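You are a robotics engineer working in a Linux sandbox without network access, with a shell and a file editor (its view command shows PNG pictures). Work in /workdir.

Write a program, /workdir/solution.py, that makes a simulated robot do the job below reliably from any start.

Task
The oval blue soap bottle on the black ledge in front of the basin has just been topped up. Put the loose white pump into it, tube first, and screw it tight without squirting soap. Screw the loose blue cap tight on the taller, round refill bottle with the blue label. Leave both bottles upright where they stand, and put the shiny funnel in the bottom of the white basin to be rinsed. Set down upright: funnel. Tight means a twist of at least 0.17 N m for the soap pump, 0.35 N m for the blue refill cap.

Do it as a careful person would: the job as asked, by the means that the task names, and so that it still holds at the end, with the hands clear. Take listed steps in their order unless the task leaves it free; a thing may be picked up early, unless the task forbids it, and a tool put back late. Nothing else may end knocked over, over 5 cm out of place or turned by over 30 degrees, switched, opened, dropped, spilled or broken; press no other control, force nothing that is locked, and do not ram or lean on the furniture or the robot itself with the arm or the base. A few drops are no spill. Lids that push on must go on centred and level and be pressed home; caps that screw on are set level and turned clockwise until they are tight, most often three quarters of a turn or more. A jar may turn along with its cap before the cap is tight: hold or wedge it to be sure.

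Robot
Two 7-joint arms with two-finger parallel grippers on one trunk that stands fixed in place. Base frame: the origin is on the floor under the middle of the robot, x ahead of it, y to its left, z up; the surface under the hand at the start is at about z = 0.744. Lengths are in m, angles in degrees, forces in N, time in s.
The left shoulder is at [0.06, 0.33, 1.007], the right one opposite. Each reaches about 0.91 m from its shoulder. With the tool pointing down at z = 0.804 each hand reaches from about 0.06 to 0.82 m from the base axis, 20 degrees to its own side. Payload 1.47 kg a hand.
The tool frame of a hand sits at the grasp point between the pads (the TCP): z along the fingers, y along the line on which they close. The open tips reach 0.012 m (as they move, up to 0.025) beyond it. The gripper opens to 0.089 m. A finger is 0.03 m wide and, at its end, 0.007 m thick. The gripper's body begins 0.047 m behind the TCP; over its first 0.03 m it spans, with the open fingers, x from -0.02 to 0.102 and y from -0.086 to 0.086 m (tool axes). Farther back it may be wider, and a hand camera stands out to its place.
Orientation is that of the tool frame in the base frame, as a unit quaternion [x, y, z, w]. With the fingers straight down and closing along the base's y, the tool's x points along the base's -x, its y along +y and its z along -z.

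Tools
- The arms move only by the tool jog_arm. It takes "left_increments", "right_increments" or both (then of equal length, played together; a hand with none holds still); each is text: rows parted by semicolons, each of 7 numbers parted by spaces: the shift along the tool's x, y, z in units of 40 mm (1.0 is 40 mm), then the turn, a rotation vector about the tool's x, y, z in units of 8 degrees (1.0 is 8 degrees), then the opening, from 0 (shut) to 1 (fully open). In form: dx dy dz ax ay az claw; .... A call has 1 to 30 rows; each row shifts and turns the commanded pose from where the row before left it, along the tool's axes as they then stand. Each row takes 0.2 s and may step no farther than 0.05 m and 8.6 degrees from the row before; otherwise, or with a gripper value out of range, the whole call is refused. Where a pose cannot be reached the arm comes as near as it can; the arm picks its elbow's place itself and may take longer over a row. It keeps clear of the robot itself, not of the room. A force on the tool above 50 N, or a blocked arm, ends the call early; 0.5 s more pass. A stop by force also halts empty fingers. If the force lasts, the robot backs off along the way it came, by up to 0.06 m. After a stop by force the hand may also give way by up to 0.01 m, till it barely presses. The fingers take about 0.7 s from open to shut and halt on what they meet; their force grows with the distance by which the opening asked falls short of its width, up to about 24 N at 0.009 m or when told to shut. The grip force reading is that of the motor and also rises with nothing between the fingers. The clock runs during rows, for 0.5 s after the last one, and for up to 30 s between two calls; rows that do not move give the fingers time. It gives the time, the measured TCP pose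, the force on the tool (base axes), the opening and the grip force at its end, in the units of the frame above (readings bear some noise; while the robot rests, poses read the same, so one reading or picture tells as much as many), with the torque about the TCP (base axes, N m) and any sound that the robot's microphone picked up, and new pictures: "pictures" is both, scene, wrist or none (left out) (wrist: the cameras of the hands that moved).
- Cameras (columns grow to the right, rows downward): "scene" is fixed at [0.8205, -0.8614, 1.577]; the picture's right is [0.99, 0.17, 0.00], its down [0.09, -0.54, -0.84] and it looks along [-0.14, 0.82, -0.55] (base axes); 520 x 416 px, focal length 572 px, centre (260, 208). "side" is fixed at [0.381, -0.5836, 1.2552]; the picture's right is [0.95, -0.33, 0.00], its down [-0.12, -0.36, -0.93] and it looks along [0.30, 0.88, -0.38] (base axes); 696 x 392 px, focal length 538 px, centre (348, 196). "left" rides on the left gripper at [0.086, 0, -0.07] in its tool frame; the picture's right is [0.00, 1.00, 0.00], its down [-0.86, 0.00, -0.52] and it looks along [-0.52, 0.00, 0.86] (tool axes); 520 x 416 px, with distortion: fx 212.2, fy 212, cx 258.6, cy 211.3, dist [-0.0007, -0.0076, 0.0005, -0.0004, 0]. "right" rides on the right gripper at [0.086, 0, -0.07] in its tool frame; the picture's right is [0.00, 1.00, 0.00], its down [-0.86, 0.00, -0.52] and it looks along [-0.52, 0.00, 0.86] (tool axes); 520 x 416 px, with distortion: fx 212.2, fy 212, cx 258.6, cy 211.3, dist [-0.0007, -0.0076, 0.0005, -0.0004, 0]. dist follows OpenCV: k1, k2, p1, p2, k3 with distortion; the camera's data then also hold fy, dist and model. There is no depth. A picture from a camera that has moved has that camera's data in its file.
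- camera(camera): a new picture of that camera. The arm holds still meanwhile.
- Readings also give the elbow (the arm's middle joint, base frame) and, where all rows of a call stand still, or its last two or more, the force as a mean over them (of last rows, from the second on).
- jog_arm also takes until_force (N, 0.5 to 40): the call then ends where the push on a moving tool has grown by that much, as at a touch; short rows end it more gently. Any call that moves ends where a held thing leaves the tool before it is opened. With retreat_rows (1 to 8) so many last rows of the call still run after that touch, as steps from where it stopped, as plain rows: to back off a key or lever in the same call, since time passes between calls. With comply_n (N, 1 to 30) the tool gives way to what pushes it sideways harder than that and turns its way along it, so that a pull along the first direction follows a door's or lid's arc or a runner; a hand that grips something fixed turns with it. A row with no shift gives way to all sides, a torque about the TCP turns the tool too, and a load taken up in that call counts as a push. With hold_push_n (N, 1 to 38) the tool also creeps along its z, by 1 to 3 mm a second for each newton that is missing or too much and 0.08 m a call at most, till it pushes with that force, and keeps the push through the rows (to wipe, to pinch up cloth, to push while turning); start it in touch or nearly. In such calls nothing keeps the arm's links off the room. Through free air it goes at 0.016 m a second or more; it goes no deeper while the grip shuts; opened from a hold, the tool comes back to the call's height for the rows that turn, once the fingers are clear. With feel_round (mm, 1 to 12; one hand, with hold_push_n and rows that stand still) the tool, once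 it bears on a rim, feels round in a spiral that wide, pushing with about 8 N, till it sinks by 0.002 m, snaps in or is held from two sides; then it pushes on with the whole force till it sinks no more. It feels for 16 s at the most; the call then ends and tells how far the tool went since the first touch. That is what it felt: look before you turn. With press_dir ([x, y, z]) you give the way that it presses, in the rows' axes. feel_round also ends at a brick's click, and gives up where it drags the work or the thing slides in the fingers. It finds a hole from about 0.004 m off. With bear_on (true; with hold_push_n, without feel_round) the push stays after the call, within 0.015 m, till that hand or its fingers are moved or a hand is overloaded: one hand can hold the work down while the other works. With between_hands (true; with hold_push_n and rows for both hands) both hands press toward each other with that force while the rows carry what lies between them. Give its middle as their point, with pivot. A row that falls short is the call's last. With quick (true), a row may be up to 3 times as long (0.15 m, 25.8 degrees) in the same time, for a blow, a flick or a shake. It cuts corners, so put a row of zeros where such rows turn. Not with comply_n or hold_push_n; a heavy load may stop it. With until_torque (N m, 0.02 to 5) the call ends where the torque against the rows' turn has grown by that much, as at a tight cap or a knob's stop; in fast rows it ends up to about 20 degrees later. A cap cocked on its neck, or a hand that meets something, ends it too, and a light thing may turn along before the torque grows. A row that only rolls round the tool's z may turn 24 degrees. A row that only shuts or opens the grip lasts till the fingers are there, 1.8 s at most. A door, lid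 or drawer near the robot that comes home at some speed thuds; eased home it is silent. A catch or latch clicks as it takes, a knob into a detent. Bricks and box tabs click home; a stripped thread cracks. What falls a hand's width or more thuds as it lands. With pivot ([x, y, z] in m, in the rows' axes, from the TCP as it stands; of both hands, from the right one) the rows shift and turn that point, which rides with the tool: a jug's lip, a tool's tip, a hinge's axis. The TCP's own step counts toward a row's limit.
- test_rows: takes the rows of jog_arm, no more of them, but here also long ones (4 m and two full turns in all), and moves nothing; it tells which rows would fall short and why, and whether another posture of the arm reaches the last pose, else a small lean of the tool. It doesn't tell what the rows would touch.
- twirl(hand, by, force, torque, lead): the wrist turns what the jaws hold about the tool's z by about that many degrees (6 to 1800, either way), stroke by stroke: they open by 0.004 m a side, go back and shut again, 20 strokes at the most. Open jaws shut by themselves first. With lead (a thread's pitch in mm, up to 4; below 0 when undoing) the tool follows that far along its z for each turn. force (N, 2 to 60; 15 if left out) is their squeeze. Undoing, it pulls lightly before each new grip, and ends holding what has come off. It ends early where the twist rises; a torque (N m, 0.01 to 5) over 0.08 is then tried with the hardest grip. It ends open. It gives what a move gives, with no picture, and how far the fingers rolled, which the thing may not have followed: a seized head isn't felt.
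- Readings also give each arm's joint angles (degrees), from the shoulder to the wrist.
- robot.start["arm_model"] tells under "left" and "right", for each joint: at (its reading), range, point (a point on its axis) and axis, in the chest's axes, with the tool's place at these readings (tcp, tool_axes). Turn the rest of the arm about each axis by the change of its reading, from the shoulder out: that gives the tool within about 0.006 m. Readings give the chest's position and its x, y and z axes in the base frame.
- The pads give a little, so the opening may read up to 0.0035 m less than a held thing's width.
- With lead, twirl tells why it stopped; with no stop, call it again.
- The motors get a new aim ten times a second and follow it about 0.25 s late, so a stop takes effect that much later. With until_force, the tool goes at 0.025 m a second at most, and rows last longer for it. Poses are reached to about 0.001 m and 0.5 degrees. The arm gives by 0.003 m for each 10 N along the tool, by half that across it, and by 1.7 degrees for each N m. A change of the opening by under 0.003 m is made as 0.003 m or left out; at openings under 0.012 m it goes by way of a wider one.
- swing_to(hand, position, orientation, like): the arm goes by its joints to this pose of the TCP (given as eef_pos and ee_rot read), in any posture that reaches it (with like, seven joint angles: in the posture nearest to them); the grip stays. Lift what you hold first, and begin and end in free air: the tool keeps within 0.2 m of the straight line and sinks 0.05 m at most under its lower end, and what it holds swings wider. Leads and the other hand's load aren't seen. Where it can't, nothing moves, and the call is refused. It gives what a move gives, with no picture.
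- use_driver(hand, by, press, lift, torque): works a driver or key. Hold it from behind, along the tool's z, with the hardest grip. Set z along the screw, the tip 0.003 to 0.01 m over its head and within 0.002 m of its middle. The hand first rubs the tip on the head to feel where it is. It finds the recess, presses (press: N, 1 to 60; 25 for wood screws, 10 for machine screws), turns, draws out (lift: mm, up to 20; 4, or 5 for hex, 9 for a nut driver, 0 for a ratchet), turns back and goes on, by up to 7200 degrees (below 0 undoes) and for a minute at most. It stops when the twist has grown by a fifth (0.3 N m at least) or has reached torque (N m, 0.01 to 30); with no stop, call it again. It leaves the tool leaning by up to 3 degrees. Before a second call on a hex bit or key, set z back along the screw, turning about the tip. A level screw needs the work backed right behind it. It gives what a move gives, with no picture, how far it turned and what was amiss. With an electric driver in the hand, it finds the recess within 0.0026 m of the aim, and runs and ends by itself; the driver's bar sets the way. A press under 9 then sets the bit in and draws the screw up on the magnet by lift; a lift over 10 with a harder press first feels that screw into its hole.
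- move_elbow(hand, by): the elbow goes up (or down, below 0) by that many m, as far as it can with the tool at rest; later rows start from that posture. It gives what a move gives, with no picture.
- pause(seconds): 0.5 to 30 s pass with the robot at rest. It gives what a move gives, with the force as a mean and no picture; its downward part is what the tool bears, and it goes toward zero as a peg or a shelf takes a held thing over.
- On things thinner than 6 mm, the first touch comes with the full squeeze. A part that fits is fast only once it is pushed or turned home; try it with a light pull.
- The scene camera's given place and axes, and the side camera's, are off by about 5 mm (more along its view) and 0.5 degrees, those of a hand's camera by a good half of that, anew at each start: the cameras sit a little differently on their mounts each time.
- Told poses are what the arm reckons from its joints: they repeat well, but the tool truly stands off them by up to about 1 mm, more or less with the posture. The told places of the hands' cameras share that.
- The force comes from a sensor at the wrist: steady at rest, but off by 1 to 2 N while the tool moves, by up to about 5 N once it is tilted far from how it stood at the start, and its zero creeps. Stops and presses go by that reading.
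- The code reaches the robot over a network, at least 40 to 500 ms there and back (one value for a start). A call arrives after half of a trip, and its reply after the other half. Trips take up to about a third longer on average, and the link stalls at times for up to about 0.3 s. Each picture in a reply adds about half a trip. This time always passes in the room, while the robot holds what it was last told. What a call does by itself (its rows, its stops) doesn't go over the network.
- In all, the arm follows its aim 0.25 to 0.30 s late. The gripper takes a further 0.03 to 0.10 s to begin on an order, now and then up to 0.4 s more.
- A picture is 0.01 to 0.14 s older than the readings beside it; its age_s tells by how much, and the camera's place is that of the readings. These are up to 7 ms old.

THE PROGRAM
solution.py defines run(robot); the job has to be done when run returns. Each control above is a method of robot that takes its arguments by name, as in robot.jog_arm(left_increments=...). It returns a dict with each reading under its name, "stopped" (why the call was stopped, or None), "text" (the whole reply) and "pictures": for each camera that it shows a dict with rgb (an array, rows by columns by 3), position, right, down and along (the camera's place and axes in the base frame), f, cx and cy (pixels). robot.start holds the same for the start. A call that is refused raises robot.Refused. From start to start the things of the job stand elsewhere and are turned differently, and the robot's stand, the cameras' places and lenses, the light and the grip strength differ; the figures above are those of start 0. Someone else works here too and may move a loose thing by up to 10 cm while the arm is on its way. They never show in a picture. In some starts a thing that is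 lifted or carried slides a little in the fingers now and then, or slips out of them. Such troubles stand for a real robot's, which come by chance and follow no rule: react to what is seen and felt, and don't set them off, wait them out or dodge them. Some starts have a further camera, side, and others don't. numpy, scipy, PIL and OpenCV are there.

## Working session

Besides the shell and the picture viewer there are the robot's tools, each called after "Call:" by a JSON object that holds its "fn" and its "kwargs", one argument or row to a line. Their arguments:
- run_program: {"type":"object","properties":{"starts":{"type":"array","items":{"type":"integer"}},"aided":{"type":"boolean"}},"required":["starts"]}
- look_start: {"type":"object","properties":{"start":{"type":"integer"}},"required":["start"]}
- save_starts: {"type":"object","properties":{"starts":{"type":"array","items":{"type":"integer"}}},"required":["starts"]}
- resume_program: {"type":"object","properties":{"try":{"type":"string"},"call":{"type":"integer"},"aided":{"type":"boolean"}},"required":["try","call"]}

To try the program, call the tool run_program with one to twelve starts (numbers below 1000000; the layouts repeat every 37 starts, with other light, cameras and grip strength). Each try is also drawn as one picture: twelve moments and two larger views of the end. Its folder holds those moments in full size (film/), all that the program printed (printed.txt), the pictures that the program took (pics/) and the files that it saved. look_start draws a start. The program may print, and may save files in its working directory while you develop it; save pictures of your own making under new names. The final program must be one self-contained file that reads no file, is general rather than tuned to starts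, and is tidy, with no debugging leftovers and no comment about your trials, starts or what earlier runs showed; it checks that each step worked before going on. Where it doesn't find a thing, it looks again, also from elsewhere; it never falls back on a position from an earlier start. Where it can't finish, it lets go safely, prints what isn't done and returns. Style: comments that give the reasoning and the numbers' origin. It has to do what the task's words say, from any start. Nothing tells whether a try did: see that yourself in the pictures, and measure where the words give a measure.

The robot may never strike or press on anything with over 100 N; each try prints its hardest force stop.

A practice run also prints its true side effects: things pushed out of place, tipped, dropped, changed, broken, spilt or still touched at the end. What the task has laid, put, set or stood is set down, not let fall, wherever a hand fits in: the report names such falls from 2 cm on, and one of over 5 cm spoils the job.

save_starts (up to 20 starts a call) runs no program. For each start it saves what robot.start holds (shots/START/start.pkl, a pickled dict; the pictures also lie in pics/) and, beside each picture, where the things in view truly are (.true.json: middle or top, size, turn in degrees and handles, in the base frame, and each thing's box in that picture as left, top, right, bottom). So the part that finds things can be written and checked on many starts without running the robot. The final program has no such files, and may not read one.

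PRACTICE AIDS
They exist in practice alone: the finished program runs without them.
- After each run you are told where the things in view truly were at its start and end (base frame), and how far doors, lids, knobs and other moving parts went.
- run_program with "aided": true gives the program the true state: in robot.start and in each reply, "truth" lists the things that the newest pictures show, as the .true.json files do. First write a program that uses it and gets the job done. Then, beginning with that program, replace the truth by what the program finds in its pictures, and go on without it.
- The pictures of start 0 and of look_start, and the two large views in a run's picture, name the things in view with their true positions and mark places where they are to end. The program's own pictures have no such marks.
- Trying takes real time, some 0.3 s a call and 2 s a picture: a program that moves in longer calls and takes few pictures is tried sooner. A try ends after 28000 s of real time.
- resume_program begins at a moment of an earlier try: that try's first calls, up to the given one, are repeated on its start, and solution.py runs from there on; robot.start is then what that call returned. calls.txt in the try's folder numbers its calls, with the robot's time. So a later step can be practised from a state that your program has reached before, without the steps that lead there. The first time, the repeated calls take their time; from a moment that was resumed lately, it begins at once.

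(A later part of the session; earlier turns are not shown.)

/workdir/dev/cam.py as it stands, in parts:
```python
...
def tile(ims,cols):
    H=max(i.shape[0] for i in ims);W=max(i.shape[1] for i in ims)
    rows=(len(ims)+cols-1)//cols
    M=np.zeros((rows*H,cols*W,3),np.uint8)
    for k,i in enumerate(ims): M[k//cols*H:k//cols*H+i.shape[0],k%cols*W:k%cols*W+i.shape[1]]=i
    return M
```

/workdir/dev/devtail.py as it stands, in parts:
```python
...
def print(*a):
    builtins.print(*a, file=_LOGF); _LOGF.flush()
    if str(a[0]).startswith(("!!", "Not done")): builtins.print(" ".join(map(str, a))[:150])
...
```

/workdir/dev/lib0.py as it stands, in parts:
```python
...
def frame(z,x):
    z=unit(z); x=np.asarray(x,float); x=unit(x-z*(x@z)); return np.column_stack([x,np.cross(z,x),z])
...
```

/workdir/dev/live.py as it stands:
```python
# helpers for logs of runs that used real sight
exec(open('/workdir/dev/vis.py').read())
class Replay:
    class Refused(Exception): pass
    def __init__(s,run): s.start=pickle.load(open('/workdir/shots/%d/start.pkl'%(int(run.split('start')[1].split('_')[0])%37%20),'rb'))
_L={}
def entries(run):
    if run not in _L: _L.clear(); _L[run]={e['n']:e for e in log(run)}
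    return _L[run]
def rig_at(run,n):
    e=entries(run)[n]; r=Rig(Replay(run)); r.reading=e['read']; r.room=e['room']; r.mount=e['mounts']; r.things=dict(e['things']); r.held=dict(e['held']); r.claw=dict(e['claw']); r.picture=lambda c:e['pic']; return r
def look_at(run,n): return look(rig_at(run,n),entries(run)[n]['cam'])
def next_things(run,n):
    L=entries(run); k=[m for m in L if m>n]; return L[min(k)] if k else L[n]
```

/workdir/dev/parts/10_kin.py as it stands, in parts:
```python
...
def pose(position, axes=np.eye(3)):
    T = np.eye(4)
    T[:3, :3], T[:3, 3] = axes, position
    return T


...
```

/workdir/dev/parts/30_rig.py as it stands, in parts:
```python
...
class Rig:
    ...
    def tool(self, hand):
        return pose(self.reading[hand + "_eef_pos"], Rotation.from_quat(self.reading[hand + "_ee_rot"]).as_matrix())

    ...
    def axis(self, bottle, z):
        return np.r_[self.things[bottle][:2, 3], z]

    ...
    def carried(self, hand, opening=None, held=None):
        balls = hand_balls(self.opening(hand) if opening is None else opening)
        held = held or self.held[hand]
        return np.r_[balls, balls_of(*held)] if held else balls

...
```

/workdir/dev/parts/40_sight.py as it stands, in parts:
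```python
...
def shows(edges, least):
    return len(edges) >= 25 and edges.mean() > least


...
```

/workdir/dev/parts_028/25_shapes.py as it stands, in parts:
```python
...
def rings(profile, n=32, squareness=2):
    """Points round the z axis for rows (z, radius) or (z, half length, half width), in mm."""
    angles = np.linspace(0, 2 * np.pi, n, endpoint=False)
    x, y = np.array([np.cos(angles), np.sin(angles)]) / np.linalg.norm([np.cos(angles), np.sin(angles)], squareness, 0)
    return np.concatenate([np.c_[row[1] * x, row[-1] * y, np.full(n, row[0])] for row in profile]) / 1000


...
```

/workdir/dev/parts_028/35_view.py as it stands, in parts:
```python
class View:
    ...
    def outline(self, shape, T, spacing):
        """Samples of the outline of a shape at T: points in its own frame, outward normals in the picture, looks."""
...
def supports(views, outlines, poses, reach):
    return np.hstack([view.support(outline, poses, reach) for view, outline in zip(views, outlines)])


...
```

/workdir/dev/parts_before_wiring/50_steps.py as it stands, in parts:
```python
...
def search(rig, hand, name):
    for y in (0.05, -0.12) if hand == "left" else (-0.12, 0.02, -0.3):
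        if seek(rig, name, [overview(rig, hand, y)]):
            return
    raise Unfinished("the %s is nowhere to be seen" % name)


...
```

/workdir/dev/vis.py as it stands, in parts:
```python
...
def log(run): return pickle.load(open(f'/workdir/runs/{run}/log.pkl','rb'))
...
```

```bash
cd /workdir && cat > /tmp/s8.py <<'EOF'
exec(open('/workdir/dev/live.py').read())
import re
MOUTH=[(rings([(18,13.5)]),(0,-1.5,-0,0))]
out={0:[],180:[]}
for run in ['043_start125']+[d.split('/')[-1] for d in sorted(glob.glob('runs/04[12]*'))]:
    L=open(f'runs/{run}/log.txt').read().split('\n')
    for a,b in zip(L,L[1:]):
        if b.startswith('   confirm cap') and 'az' in b:
            n=int(a.split()[0][1:]); r=rig_at(run,n); v=look_at(run,n)
            T=pose(np.array(re.search(r'\[(.*?)\]',b)[1].split(),float))
            e=supports([v],[v.outline(MOUTH,T,2)],T[None],2); e=e[np.isfinite(e)]
            out[180 if b.strip().endswith('180') else 0].append((round(float(e.mean()),2),len(e)))
print(out[180]); print(sorted(out[0])[-6:], min(n for _,n in out[0]))
EOF
python3 /tmp/s8.py | cut -c1-300; cp -r dev/parts dev/parts_042
```

```text
[(0.6, 46), (0.54, 64)]
[(-0.21, 70), (-0.2, 63), (-0.2, 67), (-0.19, 64), (-0.19, 66), (-0.19, 69)] 46
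```

```bash
cd /workdir && cat > dev/parts/00_head.py <<'EOF'
"""Closes the soap bottle and the refill bottle, and stands the funnel in the basin.

1. The right hand takes the pump by its collar, feeds the tube into the soap bottle and sets the collar on the neck.
   Then it holds the bottle while the left hand screws the collar tight. The head is never pressed, so nothing squirts.
2. The right hand holds the refill bottle; the left hand sets the cap on it and screws it tight.
3. The left hand stands the funnel on the bottom of the basin.

The ledge is narrow, with the basin behind it and a wall at its end, so each move is first checked against a model of
the arms, the room and the things. The basin's outline places the room. A thing is found by fitting its outline to the
edges in the hands' pictures, and is looked at again just before it is touched and while it is held. What sight leaves
open, about a millimetre, is settled by touch.

Lengths are in m, angles in degrees and joint vectors in radians, unless said otherwise. A pose is a 4 x 4 matrix in
the base frame.
"""
import copy
import math

import cv2
import numpy as np
from scipy.spatial.distance import cdist
from scipy.spatial.transform import Rotation

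UP = np.array([0.0, 0.0, 1.0])
OTHER = {"left": "right", "right": "left"}
BOTTLE = {"pump": "soap", "cap": "refill"}  # each top and the bottle that it belongs on
OPEN = 0.0889  # the gripper's full opening


class Unfinished(Exception):
    """A step did not work out; the text says why."""
EOF
cat > dev/parts/10_kin.py <<'EOF'


# ---------------------------------------------------------------------------------------------------------------------
# Geometry


def unit(v):
    return np.asarray(v, float) / np.linalg.norm(v)


def heading(degrees):
    """The level direction at this angle from the base's x."""
    return np.array([math.cos(math.radians(degrees)), math.sin(math.radians(degrees)), 0.0])


def azimuth(v):
    return math.degrees(math.atan2(v[1], v[0]))


def turn(axis, degrees):
    return Rotation.from_rotvec(unit(axis) * math.radians(degrees)).as_matrix()


def pose(position, axes=np.eye(3)):
    T = np.eye(4)
    T[:3, :3], T[:3, 3] = axes, position
    return T


def place(T, points):
    """Points given in the frame T, seen from outside it."""
    return np.asarray(points) @ T[:3, :3].T + T[:3, 3]


def shifted(T, by):
    return pose(T[:3, 3] + by, T[:3, :3])


def backed(T, by):
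    """The tool pose drawn back along its fingers."""
    return shifted(T, -by * T[:3, 2])


def about(centre, degrees):
    """The anticlockwise turn about the upright through `centre`."""
    R = turn(UP, degrees)
    return pose(centre - R @ centre, R)


def tool_axes(facing, lean):
    """At lean 0 the fingers point down and the camera is toward `facing`; at 90 they point that way, camera on top."""
    x = heading(facing)
    return np.column_stack([x, np.cross(-UP, x), -UP]) @ turn([0, 1, 0], lean)


def distance(A, B):
    """How far a point within a finger's width (0.03) of the origin moves between two poses."""
    return np.linalg.norm(A[:3, 3] - B[:3, 3]) + 0.03 * np.abs(A - B)[:3, :3].max()


def between(A, B, step, degrees):
    """Evenly spaced poses after A up to B, no farther apart than `step` and `degrees`."""
    spin = Rotation.from_matrix(A[:3, :3].T @ B[:3, :3]).as_rotvec()
    way = B[:3, 3] - A[:3, 3]
    n = max(1, math.ceil(np.linalg.norm(way) / step), math.ceil(math.degrees(np.linalg.norm(spin)) / degrees))
    return [pose(A[:3, 3] + way * i / n, A[:3, :3] @ Rotation.from_rotvec(spin * i / n).as_matrix())
            for i in range(1, n + 1)]


# ---------------------------------------------------------------------------------------------------------------------
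# The robot's body. For keeping clear, all that moves is covered with balls, as rows (x, y, z, radius). Their sizes come
# from the gripper's description and, for the links and the camera, from the robot's outline in pictures.


def tip_reach(opening):
    """How far the fingertips reach past the TCP. They swing on links 0.055 long: 0.012 when open, 0.025 at most."""
    swing = 0.0355 - (OPEN - opening) / 2
    return math.sqrt(0.055 ** 2 - swing ** 2) - 0.030


def hand_balls(opening):
    """The hand at this opening, in the tool frame."""
    y, z = opening / 2, tip_reach(opening)
    half = [(x, y + 0.004, z - back, 0.004) for x in (-0.011, 0.011) for back in (0.006, 0.018)]  # fingertip
    half += [(x, y + 0.005, z - 0.031, 0.0065) for x in (-0.009, 0.009)]  # finger's root
    half += [(0, y + 0.009, z - 0.047, 0.014), (0, y + 0.026, z - 0.061, 0.016),  # knuckles
             (0, 0.03, -0.068, 0.023), (0, 0.024, -0.095, 0.034), (0, 0.018, -0.13, 0.04),  # body
             (-0.043, 0.009, -0.096, 0.02)]
    middle = [(0, 0, -0.069, 0.023), (0.086, 0, -0.078, 0.02), (0.056, 0, -0.106, 0.013),  # palm, camera, its bracket
              (0, 0, -0.17, 0.048), (0, 0, -0.21, 0.052), (0, 0, -0.25, 0.06)]  # wrist
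    return np.array(half + [(x, -y, z, r) for x, y, z, r in half] + middle)


class Arm:
    """One arm's kinematics, from the robot's own model. Q is always an array of postures, one in each row."""

    def __init__(self, start, hand):
        model = start["arm_model"][hand]
        chest = pose(start["chest position"], np.array(start["chest axes"]).T)
        self.zero = np.radians(model["at"])
        self.low, self.high = np.radians(model["range"]).T
        self.points = place(chest, model["point"])
        self.axes = np.array([unit(chest[:3, :3] @ axis) for axis in model["axis"]])
        self.tool = chest @ pose(model["tcp"], Rotation.from_matrix(np.array(model["tool_axes"]).T).as_matrix())
        self.cross = np.array([np.cross(np.eye(3), axis) for axis in self.axes])

    def forward(self, Q):
        """The TCPs, the tool's axes, and each joint's point and axis."""
        angle = (Q - self.zero)[..., None, None]
        turns = np.eye(3) + np.sin(angle) * self.cross + (1 - np.cos(angle)) * (self.cross @ self.cross)  # Rodrigues
        R, t = np.tile(np.eye(3), (len(Q), 1, 1)), np.zeros((len(Q), 3))
        points, axes = [], []
        for j in range(7):
            points.append(R @ self.points[j] + t)
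            axes.append(R @ self.axes[j])
            R = R @ turns[:, j]
            t = points[-1] - R @ self.points[j]
        return R @ self.tool[:3, 3] + t, R @ self.tool[:3, :3], np.stack(points, 1), np.stack(axes, 1)

    def solve(self, Q, T, rounds):
        """Leads the postures to the tool pose T by damped least squares; turns count at the hand's length, 0.25.

        Gives them with their ease: the Jacobian's least singular value, or 0 where T is missed by a millimetre.
        """
        for i in range(rounds + 1):
            tcp, R, points, axes = self.forward(Q)
            miss = np.c_[T[:3, 3] - tcp, 0.25 * Rotation.from_matrix(T[:3, :3] @ R.transpose(0, 2, 1)).as_rotvec()]
            J = np.concatenate([np.cross(axes, tcp[:, None] - points), 0.25 * axes], 2)
            JJ = J.transpose(0, 2, 1) @ J
            if i == rounds:
                return Q, np.sqrt(np.abs(np.linalg.eigvalsh(JJ)[:, 0])) * (np.linalg.norm(miss, axis=1) < 0.001)
            step = (J @ np.linalg.solve(JJ + 1e-4 * np.eye(6), miss[..., None]))[..., 0]
            step /= np.maximum(1, np.abs(step).max(1, keepdims=True) / 0.5)  # the linear model holds to about 0.5 rad
            Q = np.clip(Q + step, self.low, self.high)

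    def balls(self, Q, carried):
        """Centres and radii of 14 balls on the links, shoulder first, and of the balls that ride on the tool."""
        tcp, R, points, axes = self.forward(Q)
        shoulder, top, elbow, wrist = points[:, 1], points[:, 2], points[:, 3], points[:, 4]
        along = axes[:, 4] * np.sign(np.sum(axes[:, 4] * (wrist - elbow), 1, keepdims=True))
        links = [(shoulder - 0.14 * UP, 0.07), (shoulder, 0.07), (shoulder - 0.08 * axes[:, 1], 0.06),
                 (0.65 * shoulder + 0.35 * top - 0.06 * axes[:, 1], 0.065), (0.35 * shoulder + 0.65 * top, 0.065),
                 (elbow - 0.02 * axes[:, 3], 0.065), (elbow + 0.085 * axes[:, 3], 0.06),
                 (0.65 * elbow + 0.35 * (wrist - 0.22 * along) + 0.075 * axes[:, 3], 0.06),
                 (wrist - 0.25 * along + 0.03 * axes[:, 3], 0.06), (wrist - 0.18 * along, 0.055),
                 (wrist - 0.12 * along - 0.01 * axes[:, 5], 0.06), (wrist - 0.06 * along - 0.04 * axes[:, 5], 0.055),
                 (wrist - 0.055 * axes[:, 5], 0.055), (wrist, 0.06)]
        centres = np.concatenate([np.stack([centre for centre, _ in links], 1),
                                  tcp[:, None] + carried[:, :3] @ R.transpose(0, 2, 1)], 1)
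        return centres, np.r_[[radius + 0.006 for _, radius in links], carried[:, 3]]  # the model is good to 0.006
EOF
cat > dev/parts/20_room.py <<'EOF'


# ---------------------------------------------------------------------------------------------------------------------
# The room's built-in parts, as triangulated from pictures. The room's frame lies on the floor under the basin's middle,
# with x toward the tap and y toward the side wall. Boxes are pairs of opposite corners.

LEDGE_Z, BASIN_Z, RIM_Z = 0.744, 0.78, 0.874  # heights of the ledge, and of the basin's bottom and rim
RIM = (0.1755, 0.2375)  # the rim's half axes; its shape is x^4 + y^4 = 1
LEDGE_X, COUNTER_Y, WALL_Y = -0.307, -0.262, 0.275  # the ledge's front, the side counter's front, the side wall
TOPS = [((LEDGE_X, -1.2, 0), (0.3, 0.3, LEDGE_Z)), ((-0.72, -1.2, 0), (0.3, COUNTER_Y, LEDGE_Z))]
FIXTURES = [((-0.72, WALL_Y, 0), (0.3, 0.47, 2.5)),  # side wall
            ((-0.735, WALL_Y - 0.005, 0), (-0.69, 0.47, 2.5)),  # door frame at its end
            ((0.24, -1.2, 0), (0.4, 0.47, 2.5)),  # back wall
            ((-0.29, 0.225, 1.2), (0.06, 0.3, 1.36)),  # towel hook
            ((0.08, -0.03, 0.98), (0.3, 0.03, 1.1)),  # tap
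            ((-0.30, -1.2, 0), (0.3, -0.55, 1.0))]  # the far end of the counter, with its toiletries
UNSEEN = [((LEDGE_X, -0.5, 0), (-0.17, WALL_Y, 0.92))]  # counts as full, a bottle high, until it has been looked at
# In the base frame: the robot's trunk, mast and head, and the space behind it, which no camera shows.
OWN_STAND = [((-0.3, -0.45, 0), (0.175, 0.45, 0.745)), ((-0.15, -0.03, 0), (-0.08, 0.03, 2.0)),
             ((-0.15, -0.09, 1.45), (0.06, 0.09, 2.0)), ((-0.5, -1.0, 0), (-0.2, 1.0, 2.0))]


def box_distance(P, low, high):
    """How far points are outside a box; below 0 inside it."""
    q = np.maximum(np.array(low) - P, P - np.array(high))
    return np.linalg.norm(np.maximum(q, 0), axis=-1) + np.minimum(q.max(-1), 0)


def rim_distance(P):
    """How far points in the room's frame are outside the basin's rim, seen from above."""
    q = np.abs(P[..., :2]) / RIM + 1e-9
    size = np.linalg.norm(q, 4, -1)
    return (size - 1) / np.linalg.norm((q / size[..., None]) ** 3 / RIM, axis=-1)


def room_clearance(room, centres, radii, boxes=FIXTURES):
    """Each ball's gap to the room. The heights of level tops are well known, so a gap above one counts fivefold."""
    P = place(np.linalg.inv(room), centres)
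    out, z = rim_distance(P), P[..., 2]
    bowl = np.stack([out + 0.2 * np.maximum(0, RIM_Z - 0.03 - z), z], -1)  # the basin's wall draws in lower down
    solid = [box_distance(P, *box) for box in boxes] + [box_distance(centres, *box) for box in OWN_STAND]
    solid.append(box_distance(bowl, (-0.015, 0), (0, RIM_Z)))
    level = [box_distance(P, *box) for box in TOPS] + [box_distance(bowl, (-1, 0), (-0.01, BASIN_Z))]
    return np.minimum(np.min(solid, 0) - radii, 5 * (np.min(level, 0) - radii))
EOF
cat > dev/parts/25_shapes.py <<'EOF'


# ---------------------------------------------------------------------------------------------------------------------
# The things, with sizes measured in close pictures. A thing's frame lies in the middle of its foot, with z up; the
# soap bottle's x is its long axis. The pump's frame lies in the middle of its collar, with x along the nozzle.

WIDTH = {"pump": 0.0285, "cap": 0.033, "funnel": 0.0105, "soap": 0.079, "refill": 0.0645}  # where each is gripped
GRIP_Z = {"pump": -0.006, "cap": 0.002, "funnel": 0.052}  # how far down the fingers go: on collar, side and spout
SEAT_Z = {"pump": 0.8645, "cap": 0.9055}  # a top's height when it rests on the thread; on the neck's rim, 0.01 more
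PITCH = 0.003  # of both threads: a top sinks 0.0045 in the turn and a half that it takes
TUBE_TIP = np.array([-0.006, 0, -0.1095])  # the tube curves away from the nozzle


def ball_ring(radius, z, size, n):
    return [(*(radius * heading(360 * i / n))[:2], z, size) for i in range(n)]


BALLS = {
    "soap": np.array([(x, 0, z, 0.029) for x in (-0.013, 0.013) for z in (0.03, 0.05, 0.068)]
                     + [(0, 0, 0.086, 0.025), (0, 0, 0.11, 0.015)]),
    "refill": np.array([(0, 0, z, 0.035) for z in (0.03, 0.05, 0.07, 0.09, 0.105, 0.118)] + [(0, 0, 0.16, 0.018)]),
    "cap": np.array(ball_ring(0.009, 0.009, 0.008, 4)),
    "funnel": np.array(ball_ring(0.03, 0.007, 0.006, 8)
                       + [(0, 0, 0.022, 0.021), (0, 0, 0.05, 0.007), (0, 0, 0.072, 0.006)]),
    "pump": np.array([(0, 0, 0, 0.0135), (0, 0, 0.02, 0.007), (0, 0, 0.036, 0.009), (0.018, 0, 0.037, 0.006),
                      (0.032, 0, 0.036, 0.006), (0, 0, -0.022, 0.007), (0, 0, -0.04, 0.004), (0, 0, -0.06, 0.003),
                      (-0.002, 0, -0.08, 0.003), (-0.005, 0, -0.106, 0.003)]),
}


def balls_of(name, T):
    return np.c_[place(T, BALLS[name][:, :3]), BALLS[name][:, 3]]


# For seeing, a shape is a list of convex parts: (points, look). A look weighs four ways in which a part can differ from
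# what lies behind it: it is lighter, it is bluer, its lightness differs either way, or it is a bluer white (below 0:
# a yellower one). The last is all that tells the white pump and funnel from the white basin.
BRIGHT, DARK, BLUE, NAVY, HOLLOW = (1, 0, 0.3, 0), (-1, 0, 0, 0), (0, 1.5, 0, 0), (0, 1.5, 0.3, 0), (0, -1.5, 0, 0)
MILKY, GLASS, CLEAR = (0.4, 0.5, 0.6, 0), (0, 1, 0.3, 0), (0.5, 0, 0.6, 0)
LILAC, CREAM = (0.25, 0, 0.5, 14), (0.35, 0, 0.55, -14)


def rings(profile, n=32, squareness=2):
    """Points round the z axis for rows (z, radius) or (z, half length, half width), given in mm."""
    angles = np.linspace(0, 2 * np.pi, n, endpoint=False)
    circle = np.array([np.cos(angles), np.sin(angles)])
    x, y = circle / np.linalg.norm(circle, squareness, 0)
    return np.concatenate([np.c_[row[1] * x, row[-1] * y, np.full(n, row[0])] for row in profile]) / 1000


def block(xs, ys, zs):
    """The corners of a box, given in mm."""
    return np.array([(x, y, z) for x in xs for y in ys for z in zs]) / 1000


def finger_shape(opening):
    """The convex parts of the two fingers, and those of the knuckles, links and palm behind them."""
    tip = np.array([0, opening / 2, tip_reach(opening)])
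    finger = [block((-13.8, 13.8), ys, zs) + tip  # pad, blade and rib
              for ys, zs in (((0, 2.5), (-37.8, -2)), ((2.5, 7.5), (-40, -0.5)), ((2.5, 10.5), (-40, -18.5)))]
    joints = [block((-14, 17), (2.5, 15), (-62, -41)) + tip,
              np.r_[block((-14, 14), (8, 20), (-46,)) + tip, block((-14, 14), (8, 50), (-72,)) + tip * (1, 1, 0.6)]]
    palm = block((-37, 37), (-40, 40), (-80, -50.5))
    return ([part * (1, side, 1) for part in finger for side in (1, -1)],
            [part * (1, side, 1) for part in joints for side in (1, -1)] + [palm])


SPHERE = rings([(1000 * math.sin(a), 1000 * math.cos(a)) for a in np.radians(range(-75, 76, 30))], 12)  # of radius 1
BOWL = [(872, 175.5, 237), (840, 174, 235), (805, 171, 228), (770, 155, 215), (750, 125, 175)]
BASIN = [(rings(BOWL, 64, 4.1), BRIGHT), (rings(BOWL[:1], 64, 4.1), BRIGHT), (rings([(780, 28)]), DARK)]  # and drain
COLLAR = [(rings(profile), LILAC) for profile in ([(-8.5, 14.5), (7, 14.5), (8.5, 12.7)], [(8.5, 7.6), (14.5, 7.6)],
                                                  [(14.5, 3.7), (25.5, 3.7)], [(25.5, 6.3), (34.5, 6.3)])]  # and stem
HEAD = [(block((6, 35.7), (-2, 2), (31.5, 35)), LILAC),
        (np.r_[rings([(35, 10.7), (40, 10.7), (41.5, 8.2)]), block((35.7,), (-4.1, 4.1), (34, 39))], LILAC)]
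CHAMBER = [(rings([(-8.5, 6.1), (-24, 6.1), (-27, 3.6)]), LILAC), (rings([(-27, 3.6), (-42, 3.4)]), LILAC)]
TUBE = [rings([(z, 2.15)], 12) + (x / 1000, 0, 0) for x, z in ((0, -42), (-0.5, -65), (-2.5, -88), (-6, -109.5))]
CAP_MOUTH = [(rings([(18, 13.5)]), HOLLOW)]  # shows only on a cap that lies upside down
SHAPES = {
    "soap": [(rings([(2, 31.5, 21.5), (8, 37.5, 27.5), (20, 39, 29.5), (35, 40, 29), (50, 38, 28.5), (64, 35.5, 25.5)],
                    32, 2.1), BLUE),
             (rings([(64, 36, 26), (80, 29.5, 22.5), (90, 24, 19.5), (100, 14.5, 13), (105, 11)]), GLASS),
             (rings([(105, 12), (121.5, 12)]), GLASS), (rings([(122.5, 12)]), BRIGHT)],
    "refill": [(rings([(-1, 32), (4, 34.3), (120, 33.1), (128, 30.7), (135, 28), (141, 24), (155, 13.2)]), MILKY),
               (rings([(155, 13), (171.5, 13)]), MILKY)],
    "cap": [(rings([(0, 16.5), (16.5, 16.5), (18, 15)]), NAVY)],
    "funnel": [(rings([(1, 36), (4, 36), (42, 7)]), CREAM), (rings([(42, 5.2), (78.5, 3.8)]), CREAM)],
    "pump": COLLAR + HEAD + CHAMBER + [(np.r_[a, b], CLEAR) for a, b in zip(TUBE, TUBE[1:])],
}
EOF
```

```text
(no output)
```

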